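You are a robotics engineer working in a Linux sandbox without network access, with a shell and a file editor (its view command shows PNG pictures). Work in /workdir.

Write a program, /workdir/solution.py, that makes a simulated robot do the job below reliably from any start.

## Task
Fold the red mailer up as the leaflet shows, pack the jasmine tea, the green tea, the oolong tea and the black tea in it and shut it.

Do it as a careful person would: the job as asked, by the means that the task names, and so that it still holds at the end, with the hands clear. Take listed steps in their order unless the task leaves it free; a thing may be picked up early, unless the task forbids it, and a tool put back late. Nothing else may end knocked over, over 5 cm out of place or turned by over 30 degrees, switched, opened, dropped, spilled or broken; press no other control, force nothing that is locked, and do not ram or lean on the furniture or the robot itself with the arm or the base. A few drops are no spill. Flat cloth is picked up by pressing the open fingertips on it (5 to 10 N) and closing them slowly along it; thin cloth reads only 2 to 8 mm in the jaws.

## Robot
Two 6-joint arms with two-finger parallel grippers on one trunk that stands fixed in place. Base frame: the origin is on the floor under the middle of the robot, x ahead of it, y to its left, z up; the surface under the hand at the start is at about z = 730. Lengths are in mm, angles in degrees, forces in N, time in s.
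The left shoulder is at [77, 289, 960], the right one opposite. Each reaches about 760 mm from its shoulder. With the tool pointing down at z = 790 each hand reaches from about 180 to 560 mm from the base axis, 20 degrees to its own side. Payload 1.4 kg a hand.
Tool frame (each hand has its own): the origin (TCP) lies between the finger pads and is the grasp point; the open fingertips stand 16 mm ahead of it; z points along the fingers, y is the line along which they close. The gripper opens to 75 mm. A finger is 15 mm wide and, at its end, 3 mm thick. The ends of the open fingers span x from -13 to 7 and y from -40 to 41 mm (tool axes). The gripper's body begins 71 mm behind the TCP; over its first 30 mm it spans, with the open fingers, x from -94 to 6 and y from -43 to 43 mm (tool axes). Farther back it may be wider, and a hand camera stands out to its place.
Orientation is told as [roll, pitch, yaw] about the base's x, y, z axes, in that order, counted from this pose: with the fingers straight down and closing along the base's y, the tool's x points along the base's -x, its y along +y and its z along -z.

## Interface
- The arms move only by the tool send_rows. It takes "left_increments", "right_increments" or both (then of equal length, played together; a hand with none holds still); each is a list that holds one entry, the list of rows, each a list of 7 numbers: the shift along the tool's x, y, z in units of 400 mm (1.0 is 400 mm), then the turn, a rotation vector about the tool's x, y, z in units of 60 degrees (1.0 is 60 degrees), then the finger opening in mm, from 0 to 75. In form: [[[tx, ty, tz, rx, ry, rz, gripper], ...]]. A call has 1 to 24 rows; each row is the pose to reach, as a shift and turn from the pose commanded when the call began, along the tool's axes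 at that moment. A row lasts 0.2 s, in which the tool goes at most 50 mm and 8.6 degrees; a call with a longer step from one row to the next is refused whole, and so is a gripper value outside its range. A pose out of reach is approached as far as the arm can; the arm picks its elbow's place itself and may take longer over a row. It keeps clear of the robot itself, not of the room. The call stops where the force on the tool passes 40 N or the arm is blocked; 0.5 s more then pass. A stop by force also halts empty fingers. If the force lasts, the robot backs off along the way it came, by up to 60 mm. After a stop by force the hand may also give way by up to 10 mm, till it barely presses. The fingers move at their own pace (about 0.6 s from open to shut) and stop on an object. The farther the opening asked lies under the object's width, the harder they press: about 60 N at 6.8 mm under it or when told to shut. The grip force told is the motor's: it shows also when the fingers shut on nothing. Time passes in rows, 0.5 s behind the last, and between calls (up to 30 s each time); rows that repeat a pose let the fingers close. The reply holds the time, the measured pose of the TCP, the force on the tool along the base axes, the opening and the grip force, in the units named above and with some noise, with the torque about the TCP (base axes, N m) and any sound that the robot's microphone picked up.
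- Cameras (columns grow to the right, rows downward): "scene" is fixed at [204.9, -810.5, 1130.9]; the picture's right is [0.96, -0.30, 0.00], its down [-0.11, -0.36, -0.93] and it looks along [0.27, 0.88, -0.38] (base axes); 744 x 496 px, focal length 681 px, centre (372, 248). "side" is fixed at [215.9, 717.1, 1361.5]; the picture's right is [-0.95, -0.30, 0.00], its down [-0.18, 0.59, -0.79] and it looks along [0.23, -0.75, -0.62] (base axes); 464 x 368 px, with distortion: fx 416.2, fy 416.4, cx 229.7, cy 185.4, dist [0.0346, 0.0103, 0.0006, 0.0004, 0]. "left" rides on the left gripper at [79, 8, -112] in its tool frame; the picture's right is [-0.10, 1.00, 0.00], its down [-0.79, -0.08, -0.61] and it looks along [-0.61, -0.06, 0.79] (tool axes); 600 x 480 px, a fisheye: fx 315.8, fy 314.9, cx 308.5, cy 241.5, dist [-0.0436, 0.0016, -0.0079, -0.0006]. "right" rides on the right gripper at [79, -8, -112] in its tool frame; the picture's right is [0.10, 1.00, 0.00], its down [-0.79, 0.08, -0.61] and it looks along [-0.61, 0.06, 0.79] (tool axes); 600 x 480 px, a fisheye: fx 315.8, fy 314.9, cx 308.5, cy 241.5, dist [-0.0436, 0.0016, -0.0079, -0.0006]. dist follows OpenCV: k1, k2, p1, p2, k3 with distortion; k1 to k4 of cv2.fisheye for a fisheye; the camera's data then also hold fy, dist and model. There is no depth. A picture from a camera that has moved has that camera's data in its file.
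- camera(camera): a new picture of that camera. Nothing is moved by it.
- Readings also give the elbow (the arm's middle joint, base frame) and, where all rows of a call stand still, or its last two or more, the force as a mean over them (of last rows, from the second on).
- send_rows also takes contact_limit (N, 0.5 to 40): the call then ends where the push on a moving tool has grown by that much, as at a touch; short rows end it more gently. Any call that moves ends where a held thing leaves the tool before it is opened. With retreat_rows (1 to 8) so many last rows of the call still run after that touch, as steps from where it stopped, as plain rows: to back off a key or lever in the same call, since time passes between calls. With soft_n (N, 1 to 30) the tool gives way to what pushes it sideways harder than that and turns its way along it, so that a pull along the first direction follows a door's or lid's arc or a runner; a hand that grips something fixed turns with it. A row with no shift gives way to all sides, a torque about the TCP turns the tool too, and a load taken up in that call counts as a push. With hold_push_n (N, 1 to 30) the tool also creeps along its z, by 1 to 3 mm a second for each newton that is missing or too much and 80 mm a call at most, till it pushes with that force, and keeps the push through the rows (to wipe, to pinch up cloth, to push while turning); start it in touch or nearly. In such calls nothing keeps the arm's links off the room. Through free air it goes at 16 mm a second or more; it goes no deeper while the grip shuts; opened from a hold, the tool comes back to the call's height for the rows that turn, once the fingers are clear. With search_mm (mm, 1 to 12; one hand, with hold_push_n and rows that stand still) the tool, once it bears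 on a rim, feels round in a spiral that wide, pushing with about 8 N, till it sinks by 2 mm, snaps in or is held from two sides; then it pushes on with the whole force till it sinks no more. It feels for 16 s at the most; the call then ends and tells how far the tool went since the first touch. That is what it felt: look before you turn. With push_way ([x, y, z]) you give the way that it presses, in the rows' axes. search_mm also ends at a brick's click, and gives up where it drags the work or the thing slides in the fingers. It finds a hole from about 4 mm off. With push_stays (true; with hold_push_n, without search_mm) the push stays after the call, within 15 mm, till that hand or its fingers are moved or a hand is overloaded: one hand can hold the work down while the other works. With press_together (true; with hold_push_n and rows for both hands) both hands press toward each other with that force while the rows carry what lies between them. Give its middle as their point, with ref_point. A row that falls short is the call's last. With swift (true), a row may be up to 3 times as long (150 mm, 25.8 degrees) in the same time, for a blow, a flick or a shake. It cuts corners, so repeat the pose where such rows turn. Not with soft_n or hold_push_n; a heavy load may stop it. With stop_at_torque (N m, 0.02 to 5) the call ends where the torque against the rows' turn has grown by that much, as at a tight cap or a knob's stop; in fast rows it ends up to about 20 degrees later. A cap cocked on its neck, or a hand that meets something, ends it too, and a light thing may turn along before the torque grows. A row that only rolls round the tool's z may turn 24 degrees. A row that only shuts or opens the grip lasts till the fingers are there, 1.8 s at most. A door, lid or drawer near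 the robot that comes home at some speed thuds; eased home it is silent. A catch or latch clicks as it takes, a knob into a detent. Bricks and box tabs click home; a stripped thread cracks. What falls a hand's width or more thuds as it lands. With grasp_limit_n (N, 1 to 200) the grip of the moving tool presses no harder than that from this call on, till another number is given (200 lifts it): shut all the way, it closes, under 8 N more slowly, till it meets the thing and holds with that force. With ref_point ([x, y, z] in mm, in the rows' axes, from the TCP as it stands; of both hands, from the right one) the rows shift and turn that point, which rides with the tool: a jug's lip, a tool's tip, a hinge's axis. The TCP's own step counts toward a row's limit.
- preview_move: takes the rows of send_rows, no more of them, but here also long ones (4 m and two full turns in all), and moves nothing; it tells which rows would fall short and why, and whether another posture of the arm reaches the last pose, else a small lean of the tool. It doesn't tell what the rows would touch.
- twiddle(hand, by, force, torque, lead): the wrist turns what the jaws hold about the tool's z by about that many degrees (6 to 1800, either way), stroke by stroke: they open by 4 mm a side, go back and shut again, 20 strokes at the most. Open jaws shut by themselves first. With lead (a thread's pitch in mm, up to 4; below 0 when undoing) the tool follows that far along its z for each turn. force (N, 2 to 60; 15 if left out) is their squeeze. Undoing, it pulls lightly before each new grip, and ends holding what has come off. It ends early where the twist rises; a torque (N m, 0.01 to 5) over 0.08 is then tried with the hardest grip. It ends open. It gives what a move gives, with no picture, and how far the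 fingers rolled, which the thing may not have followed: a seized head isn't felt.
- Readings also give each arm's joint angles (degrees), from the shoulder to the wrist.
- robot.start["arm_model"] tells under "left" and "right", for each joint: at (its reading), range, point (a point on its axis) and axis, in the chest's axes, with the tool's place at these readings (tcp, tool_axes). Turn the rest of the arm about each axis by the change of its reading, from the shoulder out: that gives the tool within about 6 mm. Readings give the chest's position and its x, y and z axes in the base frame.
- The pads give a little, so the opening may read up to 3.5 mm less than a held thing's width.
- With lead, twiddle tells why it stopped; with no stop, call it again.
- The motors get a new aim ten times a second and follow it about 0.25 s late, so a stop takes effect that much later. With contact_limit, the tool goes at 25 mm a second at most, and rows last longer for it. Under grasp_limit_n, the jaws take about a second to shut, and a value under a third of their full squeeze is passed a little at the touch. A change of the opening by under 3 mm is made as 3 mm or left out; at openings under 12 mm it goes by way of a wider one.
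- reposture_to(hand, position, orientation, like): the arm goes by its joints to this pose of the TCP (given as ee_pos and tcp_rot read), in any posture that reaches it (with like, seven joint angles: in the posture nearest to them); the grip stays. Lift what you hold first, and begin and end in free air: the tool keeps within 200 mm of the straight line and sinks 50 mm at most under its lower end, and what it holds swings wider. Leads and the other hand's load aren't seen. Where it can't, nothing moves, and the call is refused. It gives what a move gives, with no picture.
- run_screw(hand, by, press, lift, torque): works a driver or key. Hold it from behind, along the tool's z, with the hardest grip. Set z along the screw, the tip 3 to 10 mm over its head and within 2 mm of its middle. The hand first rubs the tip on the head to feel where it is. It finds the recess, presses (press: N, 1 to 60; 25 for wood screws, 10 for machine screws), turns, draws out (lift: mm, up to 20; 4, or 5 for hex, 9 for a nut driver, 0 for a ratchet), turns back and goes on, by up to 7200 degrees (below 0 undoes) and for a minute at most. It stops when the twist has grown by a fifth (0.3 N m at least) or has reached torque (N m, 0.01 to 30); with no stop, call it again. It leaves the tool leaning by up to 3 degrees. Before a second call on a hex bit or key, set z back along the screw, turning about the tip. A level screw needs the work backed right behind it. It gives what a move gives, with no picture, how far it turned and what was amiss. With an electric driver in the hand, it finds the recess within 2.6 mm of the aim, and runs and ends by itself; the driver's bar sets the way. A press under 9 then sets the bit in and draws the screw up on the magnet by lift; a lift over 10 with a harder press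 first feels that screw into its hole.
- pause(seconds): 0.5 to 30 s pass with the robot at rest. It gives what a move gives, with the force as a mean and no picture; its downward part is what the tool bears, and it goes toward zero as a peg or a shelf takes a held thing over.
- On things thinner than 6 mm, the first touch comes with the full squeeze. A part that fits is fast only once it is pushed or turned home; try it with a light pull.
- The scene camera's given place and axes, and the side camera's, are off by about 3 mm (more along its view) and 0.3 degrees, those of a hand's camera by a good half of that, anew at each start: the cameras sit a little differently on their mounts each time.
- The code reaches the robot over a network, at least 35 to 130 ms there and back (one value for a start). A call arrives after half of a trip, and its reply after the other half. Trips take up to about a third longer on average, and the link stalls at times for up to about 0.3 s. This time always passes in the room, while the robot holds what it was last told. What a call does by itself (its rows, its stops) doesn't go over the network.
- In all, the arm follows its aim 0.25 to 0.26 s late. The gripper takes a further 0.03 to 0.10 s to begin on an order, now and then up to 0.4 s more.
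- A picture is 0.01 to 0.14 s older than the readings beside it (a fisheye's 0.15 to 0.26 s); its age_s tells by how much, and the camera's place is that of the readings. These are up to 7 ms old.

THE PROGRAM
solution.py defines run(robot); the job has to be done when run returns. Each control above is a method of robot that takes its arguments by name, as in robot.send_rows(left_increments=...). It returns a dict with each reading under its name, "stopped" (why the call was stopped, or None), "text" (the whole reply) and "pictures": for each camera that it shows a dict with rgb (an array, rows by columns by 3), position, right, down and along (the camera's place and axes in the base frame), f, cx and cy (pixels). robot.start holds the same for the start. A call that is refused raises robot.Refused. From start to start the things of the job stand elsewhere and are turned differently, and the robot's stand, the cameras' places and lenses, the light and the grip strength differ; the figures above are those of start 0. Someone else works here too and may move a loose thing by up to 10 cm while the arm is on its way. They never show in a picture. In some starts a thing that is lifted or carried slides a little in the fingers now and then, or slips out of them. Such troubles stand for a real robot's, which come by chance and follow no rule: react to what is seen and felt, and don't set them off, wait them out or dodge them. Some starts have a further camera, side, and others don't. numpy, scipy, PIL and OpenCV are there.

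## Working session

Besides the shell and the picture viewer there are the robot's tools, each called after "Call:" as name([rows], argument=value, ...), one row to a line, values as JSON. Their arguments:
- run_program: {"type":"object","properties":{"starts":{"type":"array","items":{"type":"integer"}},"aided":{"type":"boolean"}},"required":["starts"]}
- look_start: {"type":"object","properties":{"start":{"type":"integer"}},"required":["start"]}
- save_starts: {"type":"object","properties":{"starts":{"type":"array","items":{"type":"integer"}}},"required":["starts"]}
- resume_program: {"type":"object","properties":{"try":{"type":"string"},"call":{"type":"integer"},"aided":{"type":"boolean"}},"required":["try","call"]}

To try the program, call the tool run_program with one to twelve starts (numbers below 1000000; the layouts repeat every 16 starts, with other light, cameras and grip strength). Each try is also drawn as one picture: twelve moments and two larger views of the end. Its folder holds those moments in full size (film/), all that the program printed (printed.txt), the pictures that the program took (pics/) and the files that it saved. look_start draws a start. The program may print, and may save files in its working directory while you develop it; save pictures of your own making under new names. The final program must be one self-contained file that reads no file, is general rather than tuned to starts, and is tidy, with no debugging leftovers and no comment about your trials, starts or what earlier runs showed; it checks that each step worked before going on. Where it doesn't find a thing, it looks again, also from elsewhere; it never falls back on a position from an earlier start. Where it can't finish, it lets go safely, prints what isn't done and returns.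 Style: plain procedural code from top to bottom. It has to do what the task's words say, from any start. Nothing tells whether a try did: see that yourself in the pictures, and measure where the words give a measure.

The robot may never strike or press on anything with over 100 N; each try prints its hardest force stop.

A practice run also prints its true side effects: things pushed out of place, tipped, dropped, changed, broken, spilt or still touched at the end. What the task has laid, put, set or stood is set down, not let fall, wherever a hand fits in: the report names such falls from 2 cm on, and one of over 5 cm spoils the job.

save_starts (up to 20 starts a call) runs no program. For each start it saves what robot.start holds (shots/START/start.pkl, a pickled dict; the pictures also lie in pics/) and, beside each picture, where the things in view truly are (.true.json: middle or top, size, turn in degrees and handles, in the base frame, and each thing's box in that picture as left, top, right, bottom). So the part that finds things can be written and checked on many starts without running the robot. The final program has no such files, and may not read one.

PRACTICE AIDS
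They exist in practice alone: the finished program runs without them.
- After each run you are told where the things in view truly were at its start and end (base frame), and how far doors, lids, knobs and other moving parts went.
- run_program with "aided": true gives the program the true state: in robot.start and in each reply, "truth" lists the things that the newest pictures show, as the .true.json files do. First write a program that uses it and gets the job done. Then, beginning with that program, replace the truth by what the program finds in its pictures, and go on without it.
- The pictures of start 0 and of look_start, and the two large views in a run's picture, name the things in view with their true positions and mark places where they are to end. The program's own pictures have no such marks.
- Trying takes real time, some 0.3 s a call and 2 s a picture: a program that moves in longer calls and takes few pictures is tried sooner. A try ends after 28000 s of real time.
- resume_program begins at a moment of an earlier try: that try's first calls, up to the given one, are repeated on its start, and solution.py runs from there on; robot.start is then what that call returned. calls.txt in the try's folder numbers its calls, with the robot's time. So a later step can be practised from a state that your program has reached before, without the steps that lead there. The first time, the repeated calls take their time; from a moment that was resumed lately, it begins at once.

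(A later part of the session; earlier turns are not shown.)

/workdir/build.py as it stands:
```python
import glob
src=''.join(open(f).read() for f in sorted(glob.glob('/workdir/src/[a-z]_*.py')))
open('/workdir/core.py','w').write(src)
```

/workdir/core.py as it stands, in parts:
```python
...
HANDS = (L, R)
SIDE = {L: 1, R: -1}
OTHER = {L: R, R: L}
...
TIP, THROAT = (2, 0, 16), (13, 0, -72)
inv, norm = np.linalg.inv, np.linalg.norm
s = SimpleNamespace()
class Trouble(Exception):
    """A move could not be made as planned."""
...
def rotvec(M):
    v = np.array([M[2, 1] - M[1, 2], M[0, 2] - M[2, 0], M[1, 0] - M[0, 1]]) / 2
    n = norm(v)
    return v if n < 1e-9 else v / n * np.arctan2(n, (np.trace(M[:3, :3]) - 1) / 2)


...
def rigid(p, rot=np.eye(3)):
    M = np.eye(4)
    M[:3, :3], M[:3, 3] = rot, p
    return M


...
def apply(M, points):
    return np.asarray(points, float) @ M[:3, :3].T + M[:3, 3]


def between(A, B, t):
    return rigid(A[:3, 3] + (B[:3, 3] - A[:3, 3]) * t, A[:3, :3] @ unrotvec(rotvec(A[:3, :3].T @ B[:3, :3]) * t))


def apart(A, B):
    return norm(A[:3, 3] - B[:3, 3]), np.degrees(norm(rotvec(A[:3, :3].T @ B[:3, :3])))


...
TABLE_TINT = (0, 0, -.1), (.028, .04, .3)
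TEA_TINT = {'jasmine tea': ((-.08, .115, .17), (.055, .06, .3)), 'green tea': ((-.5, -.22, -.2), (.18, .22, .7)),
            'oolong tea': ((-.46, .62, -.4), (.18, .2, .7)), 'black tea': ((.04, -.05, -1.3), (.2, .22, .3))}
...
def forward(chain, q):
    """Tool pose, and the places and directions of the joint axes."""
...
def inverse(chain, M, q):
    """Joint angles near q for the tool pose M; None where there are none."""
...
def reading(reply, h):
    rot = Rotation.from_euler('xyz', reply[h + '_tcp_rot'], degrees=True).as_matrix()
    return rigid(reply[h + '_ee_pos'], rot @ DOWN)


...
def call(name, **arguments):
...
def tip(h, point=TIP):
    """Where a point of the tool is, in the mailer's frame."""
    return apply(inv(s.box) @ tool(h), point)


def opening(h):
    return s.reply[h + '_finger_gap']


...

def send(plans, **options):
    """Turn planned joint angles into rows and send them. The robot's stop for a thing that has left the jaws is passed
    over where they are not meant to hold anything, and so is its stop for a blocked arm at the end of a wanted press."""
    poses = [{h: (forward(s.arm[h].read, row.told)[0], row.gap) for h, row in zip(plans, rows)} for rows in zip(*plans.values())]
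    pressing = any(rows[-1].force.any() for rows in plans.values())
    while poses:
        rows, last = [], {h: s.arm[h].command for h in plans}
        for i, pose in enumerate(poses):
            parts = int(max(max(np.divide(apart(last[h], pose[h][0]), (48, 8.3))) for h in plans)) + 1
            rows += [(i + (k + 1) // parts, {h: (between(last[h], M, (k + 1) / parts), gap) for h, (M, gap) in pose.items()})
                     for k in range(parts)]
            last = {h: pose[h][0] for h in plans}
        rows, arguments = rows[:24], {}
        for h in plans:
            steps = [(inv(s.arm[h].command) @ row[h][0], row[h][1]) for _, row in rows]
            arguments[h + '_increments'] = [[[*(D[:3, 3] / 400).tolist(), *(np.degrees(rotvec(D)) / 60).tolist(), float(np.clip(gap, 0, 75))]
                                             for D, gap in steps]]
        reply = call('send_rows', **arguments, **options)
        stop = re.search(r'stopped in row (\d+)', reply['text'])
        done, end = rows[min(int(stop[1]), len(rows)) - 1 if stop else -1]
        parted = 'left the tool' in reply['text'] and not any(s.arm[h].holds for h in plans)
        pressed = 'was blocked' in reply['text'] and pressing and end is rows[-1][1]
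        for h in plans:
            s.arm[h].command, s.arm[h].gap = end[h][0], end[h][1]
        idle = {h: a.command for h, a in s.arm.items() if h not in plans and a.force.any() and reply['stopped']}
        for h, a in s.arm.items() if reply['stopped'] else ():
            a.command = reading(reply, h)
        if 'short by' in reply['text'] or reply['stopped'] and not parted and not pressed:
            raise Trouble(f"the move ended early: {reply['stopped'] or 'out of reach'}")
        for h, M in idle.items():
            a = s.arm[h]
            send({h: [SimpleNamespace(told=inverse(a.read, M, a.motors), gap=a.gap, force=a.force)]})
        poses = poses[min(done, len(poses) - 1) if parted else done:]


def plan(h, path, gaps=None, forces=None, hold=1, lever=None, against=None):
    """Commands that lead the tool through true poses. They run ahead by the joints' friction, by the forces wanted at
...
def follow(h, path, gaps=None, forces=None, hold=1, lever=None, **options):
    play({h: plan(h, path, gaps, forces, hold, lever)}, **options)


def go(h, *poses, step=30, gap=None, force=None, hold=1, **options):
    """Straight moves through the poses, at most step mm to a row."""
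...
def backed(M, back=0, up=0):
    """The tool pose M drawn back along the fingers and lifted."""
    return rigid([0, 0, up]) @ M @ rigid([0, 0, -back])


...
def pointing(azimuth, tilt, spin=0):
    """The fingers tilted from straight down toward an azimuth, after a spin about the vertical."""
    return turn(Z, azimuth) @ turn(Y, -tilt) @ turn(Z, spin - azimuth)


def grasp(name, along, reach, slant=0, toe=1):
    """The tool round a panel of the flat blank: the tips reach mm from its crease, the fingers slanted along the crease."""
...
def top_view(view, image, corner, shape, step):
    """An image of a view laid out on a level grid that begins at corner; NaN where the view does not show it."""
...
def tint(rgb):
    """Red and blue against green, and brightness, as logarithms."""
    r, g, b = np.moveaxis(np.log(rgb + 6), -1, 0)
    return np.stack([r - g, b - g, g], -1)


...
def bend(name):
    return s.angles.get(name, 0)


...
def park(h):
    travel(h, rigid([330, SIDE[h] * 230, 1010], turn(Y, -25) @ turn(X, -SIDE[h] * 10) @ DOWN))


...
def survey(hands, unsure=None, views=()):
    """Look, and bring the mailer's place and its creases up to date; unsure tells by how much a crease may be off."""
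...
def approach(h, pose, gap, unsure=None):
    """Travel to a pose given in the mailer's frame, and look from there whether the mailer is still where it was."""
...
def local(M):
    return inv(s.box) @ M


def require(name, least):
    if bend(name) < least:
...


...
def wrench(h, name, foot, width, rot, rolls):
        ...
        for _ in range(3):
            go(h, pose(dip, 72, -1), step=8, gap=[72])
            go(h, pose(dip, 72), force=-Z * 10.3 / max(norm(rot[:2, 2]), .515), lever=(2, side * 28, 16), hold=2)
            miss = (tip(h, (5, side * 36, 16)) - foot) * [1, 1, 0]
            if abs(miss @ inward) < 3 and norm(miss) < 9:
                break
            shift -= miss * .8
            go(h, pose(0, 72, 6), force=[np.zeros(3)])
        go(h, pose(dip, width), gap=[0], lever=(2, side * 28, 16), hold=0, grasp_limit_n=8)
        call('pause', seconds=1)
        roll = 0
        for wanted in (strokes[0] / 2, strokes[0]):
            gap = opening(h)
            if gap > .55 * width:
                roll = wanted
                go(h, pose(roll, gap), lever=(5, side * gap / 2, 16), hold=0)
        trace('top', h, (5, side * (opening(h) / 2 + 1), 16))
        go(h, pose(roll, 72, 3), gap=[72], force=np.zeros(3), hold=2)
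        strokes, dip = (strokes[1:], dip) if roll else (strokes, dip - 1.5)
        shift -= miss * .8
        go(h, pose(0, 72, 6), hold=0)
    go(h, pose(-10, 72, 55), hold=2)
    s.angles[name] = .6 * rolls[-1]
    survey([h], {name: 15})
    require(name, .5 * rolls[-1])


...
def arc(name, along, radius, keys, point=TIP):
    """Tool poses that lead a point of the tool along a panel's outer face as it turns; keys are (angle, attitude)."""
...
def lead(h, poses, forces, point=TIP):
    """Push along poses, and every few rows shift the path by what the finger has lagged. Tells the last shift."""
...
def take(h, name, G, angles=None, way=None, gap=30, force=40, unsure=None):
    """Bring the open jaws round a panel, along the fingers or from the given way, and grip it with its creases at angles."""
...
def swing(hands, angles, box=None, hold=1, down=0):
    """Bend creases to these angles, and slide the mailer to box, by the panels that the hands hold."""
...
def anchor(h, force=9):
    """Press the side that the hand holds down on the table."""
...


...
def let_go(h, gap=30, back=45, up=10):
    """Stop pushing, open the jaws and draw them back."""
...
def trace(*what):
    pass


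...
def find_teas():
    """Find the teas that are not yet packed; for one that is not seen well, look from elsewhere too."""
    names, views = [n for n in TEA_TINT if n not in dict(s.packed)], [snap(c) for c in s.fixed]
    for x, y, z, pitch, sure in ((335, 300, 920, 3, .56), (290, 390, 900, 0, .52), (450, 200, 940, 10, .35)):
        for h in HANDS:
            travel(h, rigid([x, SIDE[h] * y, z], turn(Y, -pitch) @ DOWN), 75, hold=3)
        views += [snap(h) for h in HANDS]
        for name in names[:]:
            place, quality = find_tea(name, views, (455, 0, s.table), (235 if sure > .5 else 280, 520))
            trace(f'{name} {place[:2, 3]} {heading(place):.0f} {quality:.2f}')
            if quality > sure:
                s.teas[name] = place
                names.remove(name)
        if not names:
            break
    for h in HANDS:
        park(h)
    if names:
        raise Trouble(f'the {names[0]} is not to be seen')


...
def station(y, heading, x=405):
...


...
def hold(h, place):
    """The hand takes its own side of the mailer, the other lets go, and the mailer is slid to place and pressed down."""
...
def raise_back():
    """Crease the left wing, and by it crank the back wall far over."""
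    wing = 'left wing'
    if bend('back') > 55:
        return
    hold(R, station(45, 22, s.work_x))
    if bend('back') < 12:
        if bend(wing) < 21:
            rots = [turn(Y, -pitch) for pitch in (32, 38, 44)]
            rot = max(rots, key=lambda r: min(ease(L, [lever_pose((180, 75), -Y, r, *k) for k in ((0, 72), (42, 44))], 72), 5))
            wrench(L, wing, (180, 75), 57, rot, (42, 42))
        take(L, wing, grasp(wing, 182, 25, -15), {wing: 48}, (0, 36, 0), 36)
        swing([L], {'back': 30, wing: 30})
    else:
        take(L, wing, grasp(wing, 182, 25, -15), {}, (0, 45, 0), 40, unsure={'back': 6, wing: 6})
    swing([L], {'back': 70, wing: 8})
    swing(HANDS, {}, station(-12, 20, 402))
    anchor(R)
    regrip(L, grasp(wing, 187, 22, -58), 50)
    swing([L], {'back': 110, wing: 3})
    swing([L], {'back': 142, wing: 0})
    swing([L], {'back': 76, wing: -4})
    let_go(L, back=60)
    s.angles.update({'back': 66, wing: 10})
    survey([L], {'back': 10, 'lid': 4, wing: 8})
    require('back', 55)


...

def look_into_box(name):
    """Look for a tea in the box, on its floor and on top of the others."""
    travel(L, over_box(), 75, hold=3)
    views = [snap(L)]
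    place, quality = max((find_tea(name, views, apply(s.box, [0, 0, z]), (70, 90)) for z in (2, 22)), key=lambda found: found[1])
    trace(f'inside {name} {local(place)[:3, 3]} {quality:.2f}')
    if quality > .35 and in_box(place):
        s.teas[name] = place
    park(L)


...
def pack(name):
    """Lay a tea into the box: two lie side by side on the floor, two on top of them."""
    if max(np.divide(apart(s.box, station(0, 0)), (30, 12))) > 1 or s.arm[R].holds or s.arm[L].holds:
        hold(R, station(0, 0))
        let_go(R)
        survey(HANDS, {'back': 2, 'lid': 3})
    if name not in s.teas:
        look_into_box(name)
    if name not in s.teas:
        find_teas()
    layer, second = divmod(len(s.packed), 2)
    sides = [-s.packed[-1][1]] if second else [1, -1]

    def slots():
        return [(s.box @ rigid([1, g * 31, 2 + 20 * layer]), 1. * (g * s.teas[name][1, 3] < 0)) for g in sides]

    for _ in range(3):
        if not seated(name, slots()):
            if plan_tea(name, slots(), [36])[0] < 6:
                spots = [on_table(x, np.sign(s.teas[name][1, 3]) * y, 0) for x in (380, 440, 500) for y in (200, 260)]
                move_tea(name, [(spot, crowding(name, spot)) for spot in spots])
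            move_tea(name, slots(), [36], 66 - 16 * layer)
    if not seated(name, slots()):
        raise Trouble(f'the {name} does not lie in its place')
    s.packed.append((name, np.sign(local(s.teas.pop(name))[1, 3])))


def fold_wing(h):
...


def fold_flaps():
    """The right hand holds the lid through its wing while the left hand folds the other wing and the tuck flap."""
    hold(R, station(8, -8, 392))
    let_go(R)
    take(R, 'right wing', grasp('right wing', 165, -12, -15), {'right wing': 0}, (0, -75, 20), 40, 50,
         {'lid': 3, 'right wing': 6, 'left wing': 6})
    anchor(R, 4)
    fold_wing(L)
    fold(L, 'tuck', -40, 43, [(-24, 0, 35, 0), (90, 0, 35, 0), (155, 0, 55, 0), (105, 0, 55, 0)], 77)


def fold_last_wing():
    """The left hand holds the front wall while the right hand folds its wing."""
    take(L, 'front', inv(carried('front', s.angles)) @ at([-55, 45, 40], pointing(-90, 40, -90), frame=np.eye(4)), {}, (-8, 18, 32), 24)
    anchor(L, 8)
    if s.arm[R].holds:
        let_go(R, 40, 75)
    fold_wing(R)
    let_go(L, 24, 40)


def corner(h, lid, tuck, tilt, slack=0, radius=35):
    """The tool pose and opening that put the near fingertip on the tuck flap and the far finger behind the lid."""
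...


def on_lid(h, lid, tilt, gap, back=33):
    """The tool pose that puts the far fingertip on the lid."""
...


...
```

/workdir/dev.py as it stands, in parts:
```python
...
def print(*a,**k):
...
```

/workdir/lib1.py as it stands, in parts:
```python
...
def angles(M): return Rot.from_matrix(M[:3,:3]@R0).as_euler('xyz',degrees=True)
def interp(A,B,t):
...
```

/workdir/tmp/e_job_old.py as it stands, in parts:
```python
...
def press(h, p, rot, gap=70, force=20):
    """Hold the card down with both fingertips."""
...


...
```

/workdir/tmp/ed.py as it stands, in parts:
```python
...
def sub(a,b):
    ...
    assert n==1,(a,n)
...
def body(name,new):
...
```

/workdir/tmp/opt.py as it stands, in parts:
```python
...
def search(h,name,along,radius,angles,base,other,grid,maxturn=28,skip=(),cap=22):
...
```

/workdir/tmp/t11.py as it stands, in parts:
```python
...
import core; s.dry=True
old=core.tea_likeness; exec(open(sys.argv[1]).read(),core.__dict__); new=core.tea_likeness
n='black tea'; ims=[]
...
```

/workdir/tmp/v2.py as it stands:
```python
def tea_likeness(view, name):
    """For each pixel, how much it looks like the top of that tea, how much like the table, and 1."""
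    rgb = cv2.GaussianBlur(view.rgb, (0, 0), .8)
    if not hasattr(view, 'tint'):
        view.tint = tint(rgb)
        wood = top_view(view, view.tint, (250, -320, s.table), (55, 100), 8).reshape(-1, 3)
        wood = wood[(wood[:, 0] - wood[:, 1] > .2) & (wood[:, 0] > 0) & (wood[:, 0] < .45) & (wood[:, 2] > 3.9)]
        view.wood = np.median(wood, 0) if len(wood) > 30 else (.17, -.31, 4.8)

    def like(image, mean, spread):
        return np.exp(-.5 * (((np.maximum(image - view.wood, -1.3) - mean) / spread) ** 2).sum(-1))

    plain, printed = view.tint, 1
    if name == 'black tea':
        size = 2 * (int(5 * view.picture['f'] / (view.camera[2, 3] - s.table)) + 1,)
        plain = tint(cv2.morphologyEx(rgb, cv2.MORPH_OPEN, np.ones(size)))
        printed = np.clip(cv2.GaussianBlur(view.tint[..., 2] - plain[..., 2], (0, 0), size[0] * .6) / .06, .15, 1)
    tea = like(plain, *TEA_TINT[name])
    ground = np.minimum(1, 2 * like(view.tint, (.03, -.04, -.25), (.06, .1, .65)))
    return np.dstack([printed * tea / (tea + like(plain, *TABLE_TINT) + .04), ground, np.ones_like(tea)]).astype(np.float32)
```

View /workdir/tmp/m.png

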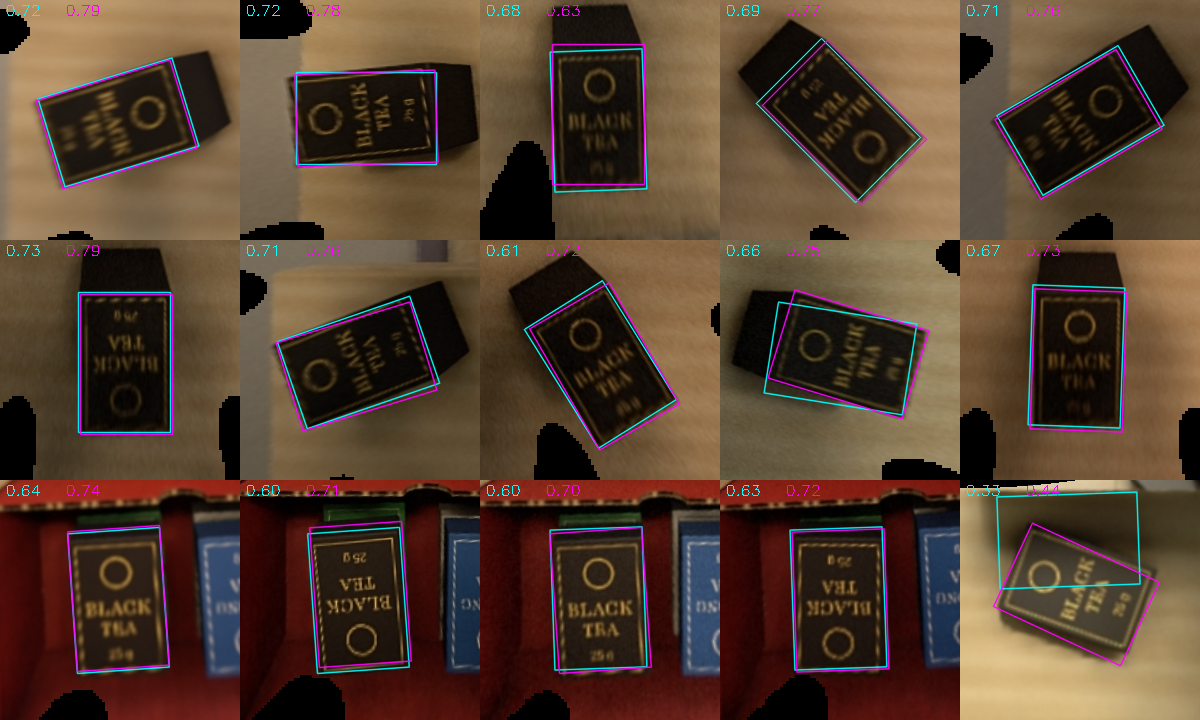

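```bash
cd /workdir/tmp; cat > e3.py <<'EOF'
from ed import *
body('tea_likeness','''
def tea_likeness(view, name):
    """For each pixel, how much it looks like the top of that tea, how much like the table, and 1.
    The black tea is told from a deep shadow by its light print."""
    rgb = cv2.GaussianBlur(view.rgb, (0, 0), .8)
    plain = colour = tint(rgb)
    wood = top_view(view, colour, (250, -320, s.table), (55, 100), 8).reshape(-1, 3)
    wood = wood[(wood[:, 0] - wood[:, 1] > .2) & (wood[:, 0] > 0) & (wood[:, 0] < .45) & (wood[:, 2] > 3.9)]
    wood = np.median(wood, 0) if len(wood) > 30 else (.17, -.31, 4.8)

    def like(image, mean, spread):
        return np.exp(-.5 * (((np.maximum(image - wood, -1.3) - mean) / spread) ** 2).sum(-1))

    printed = 1
    if name == 'black tea':
        size = int(5 * view.picture['f'] / (view.camera[2, 3] - s.table)) + 1
        plain = tint(cv2.morphologyEx(rgb, cv2.MORPH_OPEN, np.ones((size, size))))
        printed = np.clip(cv2.GaussianBlur(colour[..., 2] - plain[..., 2], (0, 0), size * .6) / .06, .15, 1)
    tea = like(plain, *TEA_TINT[name])
    ground = np.minimum(1, 2 * like(colour, (.03, -.04, -.15), (.06, .09, .55)))
    return np.dstack([printed * tea / (tea + like(plain, *TABLE_TINT) + .04), ground, np.ones_like(tea)]).astype(np.float32)
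''')
sub("(450, 200, 940, 10, .35)","(450, 200, 940, 10, .3)")
body('send','''
def send(plans, **options):
    """Turn planned joint angles into rows and send them. The robot's stop for a thing that has left the jaws is passed
    over where they are not meant to hold anything, and so is its stop for a blocked arm at the end of a wanted press."""
    poses = [{h: (forward(s.arm[h].read, row.told)[0], row.gap) for h, row in zip(plans, rows)} for rows in zip(*plans.values())]
    pressing, repeats = any(rows[-1].force.any() or s.arm[h].holds for h, rows in plans.items()), 0
    while poses:
        rows, last = [], {h: s.arm[h].command for h in plans}
        for i, pose in enumerate(poses):
            parts = int(max(max(np.divide(apart(last[h], pose[h][0]), (48, 8.3))) for h in plans)) + 1
            rows += [(i + (k + 1) // parts, {h: (between(last[h], M, (k + 1) / parts), gap) for h, (M, gap) in pose.items()})
                     for k in range(parts)]
            last = {h: pose[h][0] for h in plans}
        rows, arguments = rows[:24], {}
        for h in plans:
            steps = [(inv(s.arm[h].command) @ row[h][0], row[h][1]) for _, row in rows]
            arguments[h + '_increments'] = [[[*(D[:3, 3] / 400).tolist(), *(np.degrees(rotvec(D)) / 60).tolist(), float(np.clip(gap, 0, 75))]
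                                             for D, gap in steps]]
        reply = call('send_rows', **arguments, **options)
        stop = re.search(r'stopped in row (\\d+)', reply['text'])
        done, end = rows[min(int(stop[1]), len(rows)) - 1 if stop else -1]
        parted = 'left the tool' in reply['text'] and not any(s.arm[h].holds for h in plans)
        pressed = 'was blocked' in reply['text'] and pressing and end is rows[-1][1]
        for h in plans:
            s.arm[h].command, s.arm[h].gap = end[h][0], end[h][1]
        idle = {h: a.command for h, a in s.arm.items() if h not in plans and a.force.any() and reply['stopped']}
        for h, a in s.arm.items() if reply['stopped'] else ():
            a.command = reading(reply, h)
        if 'short by' in reply['text'] or reply['stopped'] and not parted and not pressed:
            raise Trouble(f"the move ended early: {reply['stopped'] or 'out of reach'}")
        for h, M in idle.items():
            a = s.arm[h]
            send({h: [SimpleNamespace(told=inverse(a.read, M, a.motors), gap=a.gap, force=a.force)]})
        again = parted or pressed and not repeats and 'hold_push_n' not in options
        poses, repeats = poses[min(done, len(poses) - 1) if again else done:], repeats + pressed
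''')
sub("""        go(h, pose(dip, width), gap=[0], lever=(2, side * 28, 16), hold=0, grasp_limit_n=8)
        call('pause', seconds=1)
        roll = 0
        for wanted in (strokes[0] / 2, strokes[0]):
            gap = opening(h)
            if gap > .55 * width:
                roll = wanted
                go(h, pose(roll, gap), lever=(5, side * gap / 2, 16), hold=0)
        trace('top', h, (5, side * (opening(h) / 2 + 1), 16))
        go(h, pose(roll, 72, 3), gap=[72], force=np.zeros(3), hold=2)
        strokes, dip = (strokes[1:], dip) if roll else (strokes, dip - 1.5)
""","""        roll = strokes[0] / 2
        path = [pose(dip, width)] * 8 + [pose(k, width) for k in np.linspace(dip, roll, int(roll / 6) + 2)[1:]]
        follow(h, path, [0], lever=(4, side * 29, 16), hold=0, grasp_limit_n=8)
        gap = opening(h)
        if gap > .55 * width:
            roll = strokes.pop(0)
            go(h, pose(roll, gap), lever=(5, side * gap / 2, 16), hold=0)
        else:
            dip -= 1.5
        trace('top', h, (5, side * (opening(h) / 2 + 1), 16))
        go(h, pose(roll, 72, 3), gap=[72], force=np.zeros(3), hold=2)
""")
sub("take(L, wing, grasp(wing, 182, 25, -15), {wing: 48}","take(L, wing, grasp(wing, 182, 25, -11), {wing: 48}")
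sub("take(L, wing, grasp(wing, 182, 25, -15), {}, (0, 45","take(L, wing, grasp(wing, 182, 25, -11), {}, (0, 45")
sub("""    if max(np.divide(apart(s.box, station(0, 0)), (30, 12))) > 1 or s.arm[R].holds or s.arm[L].holds:
        hold(R, station(0, 0))
        let_go(R)
        survey(HANDS, {'back': 2, 'lid': 3})
""","""    leave_at(station(0, 0), 30)
""")
sub('''def look_into_box(name):''','''def leave_at(place, within):
    """See that the box stands at place, with both hands off it."""
    if max(np.divide(apart(s.box, place), (within, within / 2.5))) > 1 or s.arm[R].holds or s.arm[L].holds:
        hold(R, place)
        let_go(R)
        survey(HANDS, {'back': 2, 'lid': 3})


def look_into_box(name):''')
sub("""    hold(R, station(8, -8, 392))
    let_go(R)
""","""    leave_at(station(8, -8, 392), 12)
""")
sub("""    anchor(R, 4)
    fold_wing(L)""","""    swing([R], {'lid': max(bend('lid'), 0)})
    anchor(R, 4)
    fold_wing(L)""")
sub('''    """The left hand holds the front wall while the right hand folds its wing."""
''','''    """The left hand holds the front wall while the right hand folds its wing."""
    if not s.arm[R].holds:
        leave_at(station(8, -8, 392), 20)
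''')
body('shut','''
def tuck_in(h):
    """Pinch the tuck flap toward the lid, and carry both down till the flap is behind the front wall."""
    leave_at(station(8, -8, 392), 22)
    park(OTHER[h])
    rot, point = pointing(0, 18, -SIDE[h] * 90), (2, -SIDE[h] * 27, 16)
    keys = [(min(bend('tuck'), 90) - 15, rot), (136, rot)]
    approach(h, local(backed(arc('tuck', 0, 36, keys, point)[0][0], 20)), 54)
    poses, forces = arc('tuck', 0, 36, keys, point)
    go(h, poses[0], step=10, grasp_limit_n=20)
    shift = lead(h, poses, [-Z * 1.7 * norm(force) for force in forces], point)
    trace('rammed', h, point)
    poses, gaps = zip(*[corner(h, 0, 136, 18, slack) for slack in (15, 10, 5, 0)])
    follow(h, [rigid(shift) @ M for M in poses], gaps, [s.arm[h].force], hold=3)
    trace('pinched', h)
    for part in ((4, 8, 12, 16), (20, 25, 30, 35), (40, 45, 50, 55), (60, 65, 70)):
        poses, gaps = zip(*[corner(h, lid, 136, np.interp(lid, [10, 70], [18, 48])) for lid in part])
        follow(h, poses, gaps, -Z * 2, hold=1)
        trace(f'carried {apply(inv(s.box) @ poses[-1], TIP)}', h)
    follow(h, [on_lid(h, 71 + k, 44 - 5.5 * k, gap) for k, gap in enumerate(np.linspace(28, 48, 9))], 48, hold=0)
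    trace('opened', h)


def shut(h):
    """Bring the lid down with its flaps inside the walls, and press it home."""
    if bend('lid') < 35:
        tuck_in(h)
    else:
        approach(h, local(backed(on_lid(h, bend('lid'), 0, 48), up=25)), 48)
        go(h, on_lid(h, min(bend('lid'), 78), 0, 48), on_lid(h, 78, 0, 48), step=6, hold=0)
    follow(h, [on_lid(h, lid, 0, 48) for lid in (82, 86, 90)], forces=-Z * 8, lever=(2, SIDE[h] * 24, 16), hold=4)
    trace('pressed', h, (2, SIDE[h] * 24, 16))
    lid = 90 - (tip(h, (2, SIDE[h] * 24, 16))[2] - 59) * .75
    go(h, backed(s.arm[h].aim, up=60), force=[np.zeros(3)], step=10, hold=3)
    trace('free', h)
    s.angles.update({'lid': min(lid, 90), 'tuck': 90, 'left wing': 90, 'right wing': 90})
    park(h)
    survey(HANDS, {'lid': 10})
    s.angles['lid'] = min(bend('lid'), lid - 5)
    require('lid', 80)
''')
EOF
python e3.py; cd ..; python build.py; python -c "import core"; grep -h "^pressed" runs/11[1-6]*/log.txt | cut -c1-40; grep -h -E "^flat" runs/116*/log.txt | awk '{print $(7),$(8)}' | tr '\n' ';' ; grep -h -A3 -B3 "TROUBLE" runs/116_start22/log.txt | cut -c1-220
```

```text
pressed l [-14.4  -1.8  56.1] g 48.0 0.3
pressed l [-13.5  -0.9  56.9] g 49.0 1.1
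pressed l [-15.7  -0.1  55.4] g 48.3 0.9
pressed l [-17.4  -0.3  55.6] g 47.6 0.7
pressed l [-15.4  -0.4  56.1] g 47.9 0.4
pressed l [-14.5  -2.2  56.5] g 48.6 0.5
pressed l [-34.2   4.6  33.4] g 47.8 0.1
pressed l [-17.1  -0.2  55.2] g 48.4 0.2
pressed l [-13.5  -0.7  56.7] g 47.9 0.8
pressed l [-16.1  -1.1  56.5] g 48.2 0.2
pressed l [-14.8  -0.4  56.8] g 47.9 0.4
pressed l [-14.3  -3.3  55.4] g 48.5 0.8
pressed l [-13.3  -2.2  56.2] g 47.9 0.4
pressed l [-16.8   0.3  55.2] g 48.6 0.6
pressed l [-33.7   6.6  33.8] g 47.9 0.0
7.1 41.7;g 7.8;7.1 30.1;7.1 28.7;g 7.8;7.8 18.9;7.5 38.1;7.5 40.7;7.5 40.6;7.5 39.7;g 7.5;g 7.5;g 7.5;7.0 34.5;7.2 28.2;7.4 27.3;7.4 26.9;7.4 25.9;7.7 6.1;7.4 21.2;7.4 37.8;8.0 6.1;g 7.4;7.4 24.1;7.4 23.5;7.4 23.6;7.4 23.9;7.4 23.9;7.0 32.3;7.7 6.4;8.1 8.1;7.0 51.6;7.8 8.5;7.6 7.9;6.8 53.7;7.6 9.1;7.6 7.9;7.0 52.4;7.7 8.0;7.0 54.2;g 7.7;7.7 5.9;7.6 10.3;7.2 15.3;7.2 13.7;8.0 9.6;7.5 16.0;7.4 24.6;g 7.4;7.4 28.3;7.8 6.2;g 7.7;7.0 52.7;7.7 8.6;7.8 9.8;7.1 55.9;7.8 8.5;(76.5, 36) r [ 37.9 -78.4  40.2] g 31.2 0.7 F [-3.1, -3.7, 5.2]  T 399 -22 14  rfe=90 ro=90 rt=9 ri=126 rbe=90 back=91 lfe=90 lo=90 li=97 lt=84
  ! 480 stopped in row 1 (right hand): the held thing left the tool; the commanded pose is now the measured one
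  ! 481 stopped in row 1 (right hand): the held thing left the tool; the commanded pose is now the measured one
TROUBLE the move ended early: stopped in row 1 (right hand): the held thing left the tool; the commanded pose is now the measured one [('right_wall', 1759), ('roll_side', 1664), ('go', 510), ('follow', 500), ('play', 490
  sv 501 off [ 4. -1.] 0.1 moved 26 6 q 0.91 3s front 92/91 back 89/91 lid 2/-0 tuck 1/0 lw 12/11 rfe 85/89 rbe 90/89 ro 51/51 ri 93/74 rw 1/0
  sv 505 off [ 5. -1.] 0.2 moved 1 0 q 0.92 0s ri 93/74
took l [-0.8 90.2 34.3] g 7.6 35.3 F [-2.2, 2.6, 0.7]  T 373 -10 7  rfe=89 front=91 back=91 lfe=90 lo=90 li=98 lt=82 lw=11
```

```bash
cd /workdir; cat > tmp/flat.py <<'EOF'
import sys,re,glob
for f in sorted(glob.glob('/workdir/runs/%s_*/log.txt'%sys.argv[1])):
    out=''
    for l in open(f):
        if l.startswith('## ') and '_wall' in l: out+=' ['+l[3]+']'
        m=re.match(r'(flat|bore) (.) .* g (\S+) (\S+) F',l)
        if m and m[1]=='flat': out+=' %s/%.0f'%(m[3],float(m[4]))
        if m and m[1]=='bore':
            t=re.search(m[2]+r't=(\d+)',l); out+=' B%s'%(t[1] if t else '?')
        if 'click' in l and 'heard' in l: out+=' c%d'%l.count('click')
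    print(f.split('/')[-2][9:],out)
EOF
python tmp/flat.py 116
```

```text
16  [l] B84 7.1/42 7.8/8 c2 B89 [r] B80 7.1/30 7.1/29 7.8/7 c2 B87
17  [l] B92 7.8/19 7.5/38 7.5/41 7.5/41 7.5/40 7.5/40 7.5/41 7.5/39 B71 c2 B95 [r] B81 7.0/34 7.2/28 7.4/27 7.4/27 7.4/26 7.7/6 c2 B90
18  [l] B88 7.4/21 7.4/38 8.0/6 c2 B91 [r] B90 7.4/26 7.4/24 7.4/24 7.4/24 7.4/24 7.4/24 7.0/32 7.7/6 c2 B91
19  [l] B82 8.1/8 c2 B85 [r] B80 7.0/52 7.8/8 c2 B86
20  [l] B53 7.6/8 B72 B90 6.8/54 7.6/9 c2 B90 [r] B87 7.6/8 c2 B90
21  [l] B76 7.0/52 7.7/8 B72 B85 7.0/54 7.7/8 c2 B91 [r] B77 7.7/6 c2 B91
22  [l] B87 7.6/10 c2 B85 [r] B76 7.2/15 7.2/14 c2 B88
23  [l] B88 8.0/10 c2 B91 [r] B88 7.5/16 7.4/25 7.4/27 7.4/28 7.8/6 c2 B90
24 
25  [l] B90 7.7/9 c2 B91 [r] B88 7.0/53 7.7/9 c2 B91
26  [l] B81 7.8/10 c2 B88 [r] B85 7.1/56 7.8/8 c2 B90
27 
```

```bash
cd /workdir; ls; wc -l src/* core.py; cat build.py; cat exp.py; cat dev.py 2>/dev/null | head -80
```

```text
__pycache__
build.py
core.py
dev.py
dry.py
exp.py
geo.py
kin0.py
lib0.py
lib1.py
old
pics
runs
shots
solution.py
src
start0
steps.py
tmp
vis0.py
    93 src/a_math.py
    96 src/b_model.py
   408 src/c_arm.py
   368 src/d_see.py
   273 src/e_job.py
   660 src/f_steps.py
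    83 src/g_run.py
  1981 core.py
  3962 total
import glob
src=''.join(open(f).read() for f in sorted(glob.glob('/workdir/src/[a-z]_*.py')))
open('/workdir/core.py','w').write(src)
from dev import *
core.look=look; core.show=show; core.state=state
def slow_push(h, poses, forces, point=TIP, hold=0, n=2):
    for i in range(0,len(poses),n):
        _push(h,poses[i:i+n],forces[i:i+n],point,hold if i+n>=len(poses) else 0)
        a=s.arm[h]; o=OTHER[h]
        print('aim',apply(inv(s.box)@a.aim,point).round(),'err',(tip(h,point)-apply(inv(s.box)@a.aim,point)).round(),'ff',(a.force@s.box[:3,:3]).round(1),'holder',(tip(o)-apply(inv(s.box)@s.arm[o].aim,TIP)).round(),end=' '); state()
_push=core.push
def slow(on=True): core.push=slow_push if on else _push
core.slow=slow
core.true_angles=true_angles; core.true_box=true_box
"development helpers: checkpoints, truth, dry runs"
import pickle,sys,os,time,traceback
import core,builtins
from core import *
LOUD=False
def print(*a,**k):
    if LOUD or s.dry: return builtins.print(*a,**k)
    with open('log.txt','a') as f: builtins.print(*a,**k,file=f)
np.set_printoptions(precision=1,suppress=True,linewidth=200)
s.n=0; s.truth={}; s.dry=False; s.verbose=False
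SHORT={'front wall':'front','back wall':'back','tuck flap':'tuck'}
def short(n):
    n=n[len('red mailer '):]
    return SHORT.get(n,n.replace(' wall top',' top').replace(' wall','').replace('lid wing','wing'))
def take_truth(r):
    for t in r.get('truth') or []: s.truth[t['name']]=t; t['call']=s.n
_call=core.call
def call(name,**kw):
    if s.dry: return None
    s.n+=1
    try: r=_call(name,**kw)
    except Trouble: raise
    take_truth(r)
    if name=='send_rows' and 'told' in s.__dict__:
        for h,q in s.told.items():
            d=np.degrees(q-s.arm[h].motors)
            if np.abs(d).max()>12 or r['stopped'] and 'blocked' in r['stopped']: print('  off',s.n,h,d,r[h+'_wrist_force'],list(kw)[1:])
    if name!='camera':
        for l in r['text'].split('\n'):
            if not (l.startswith(('left_','right_','clock','chest','stops so far')) or 'allow a turn' in l): print('  !',s.n,l)
    return r
core.call=call
_send=core.send
def send(plans,**kw):
    for h,rows in plans.items():
        if rows[-1].force.any():
            b=arm_balls(s.arm[h].read,rows[-1].told,rows[-1].gap); m=(np.hypot(np.maximum(b[:,0]-170,0),np.maximum(b[:,2]-850,0))-b[:,3]).min()
            if m<8: print('  near stand',s.n,h,'%.0f'%m)
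    s.told={h:rows[-1].told for h,rows in plans.items()}; return _send(plans,**kw)
core.send=send
def save(name):
    if s.dry: return
    pickle.dump({k:v for k,v in s.__dict__.items() if k not in('robot','reply','dry','verbose')},open(name+'.pkl','wb'))
def load(robot,f):
    s.missed=[]; s.__dict__.update(pickle.load(open(f,'rb'))); s.robot=robot; s.reply=robot.start
def true_angles(): return {short(n):t['now'] for n,t in s.truth.items() if 'now' in t}
def true_box():
    m=s.truth['red mailer']; return on_table(*m['centre'][:2],m['yaw']+90)
def true_teas(): return {n:rigid([*t['centre'][:2],t['centre'][2]-10],turn(Z,t['yaw'])) for n,t in s.truth.items() if n.endswith(' tea')}
def state(tag=''):
    if s.dry or 'red mailer' not in s.truth: return print(tag)
    m=s.truth.get('red mailer')
    if m: print(tag,'T',*np.int32(m['centre'][:2]),int(wrap(m['yaw']+90)),m.get('tilt') or '',' '.join('%s%s%d'%(''.join(w[0] for w in short(n).split()) if ' ' in short(n) else short(n),'=' if t['call']==s.n else '~',round(t['now'])) for n,t in s.truth.items() if abs(t.get('now',0))>1 and (t['call']==s.n or s.__dict__.get('stale')) and not any(k in n for k in s.__dict__.get('mute',()))))
def look(tag,*cams):
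    for c in cams or ('scene',): call('camera',camera=c)
    state(tag)
def show(tag,h,point=TIP):
    if s.dry: return
    a=s.arm[h]; M=inv(s.box)@tool(h); A=inv(s.box)@a.aim; t=np.r_[point,1]
    print(tag,h[0],'tip',M[:3]@t,'err',(M-A)[:3]@t,np.degrees(rotvec(M[:3,:3]@A[:3,:3].T)).round(),'F',s.reply[h+'_wrist_force'],'g',s.reply[h+'_finger_gap'],end=' '); state()
def guarded(main):
    def run(robot):
        try: main(robot)
        except Trouble as e: print('ERR',e,[(f.name,f.lineno) for f in traceback.extract_tb(sys.exc_info()[2])][1:]); look('end',L,R,'scene')
    return run
def make_dry():
    s.dry=True
    def send(plans,**kw):
        for h,rows in plans.items():
            a=s.arm[h]; worst={}; m=99; other=balls_now(OTHER[h]); F=folded(s.angles); j3=999
            for r in rows:
                m=min(m,spare(a,r.told)); j3=min(j3,np.degrees(r.q[2]))
                b=arm_balls(a.true,r.q,r.gap)
                for k,v in room(b[b[:,3]>4],other,F).items(): worst[k]=min(worst.get(k,999),v)
            a.q=a.motors=r.q; a.gap=r.gap
            st=[f for f in traceback.extract_stack() if f.name not in('send','follow','go','travel','play')][-2:]
            bad={k:round(v) for k,v in worst.items() if v<{'table':2,'mailer':-4}.get(k,12)}
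            if m<8 or j3<48 or bad or s.verbose: print('   ',*[f'{f.name}:{f.lineno}' for f in st],h,'marg %.0f'%m,np.degrees(r.q).round(),bad)
    core.send=send
    def rest(h,lift=0):
```

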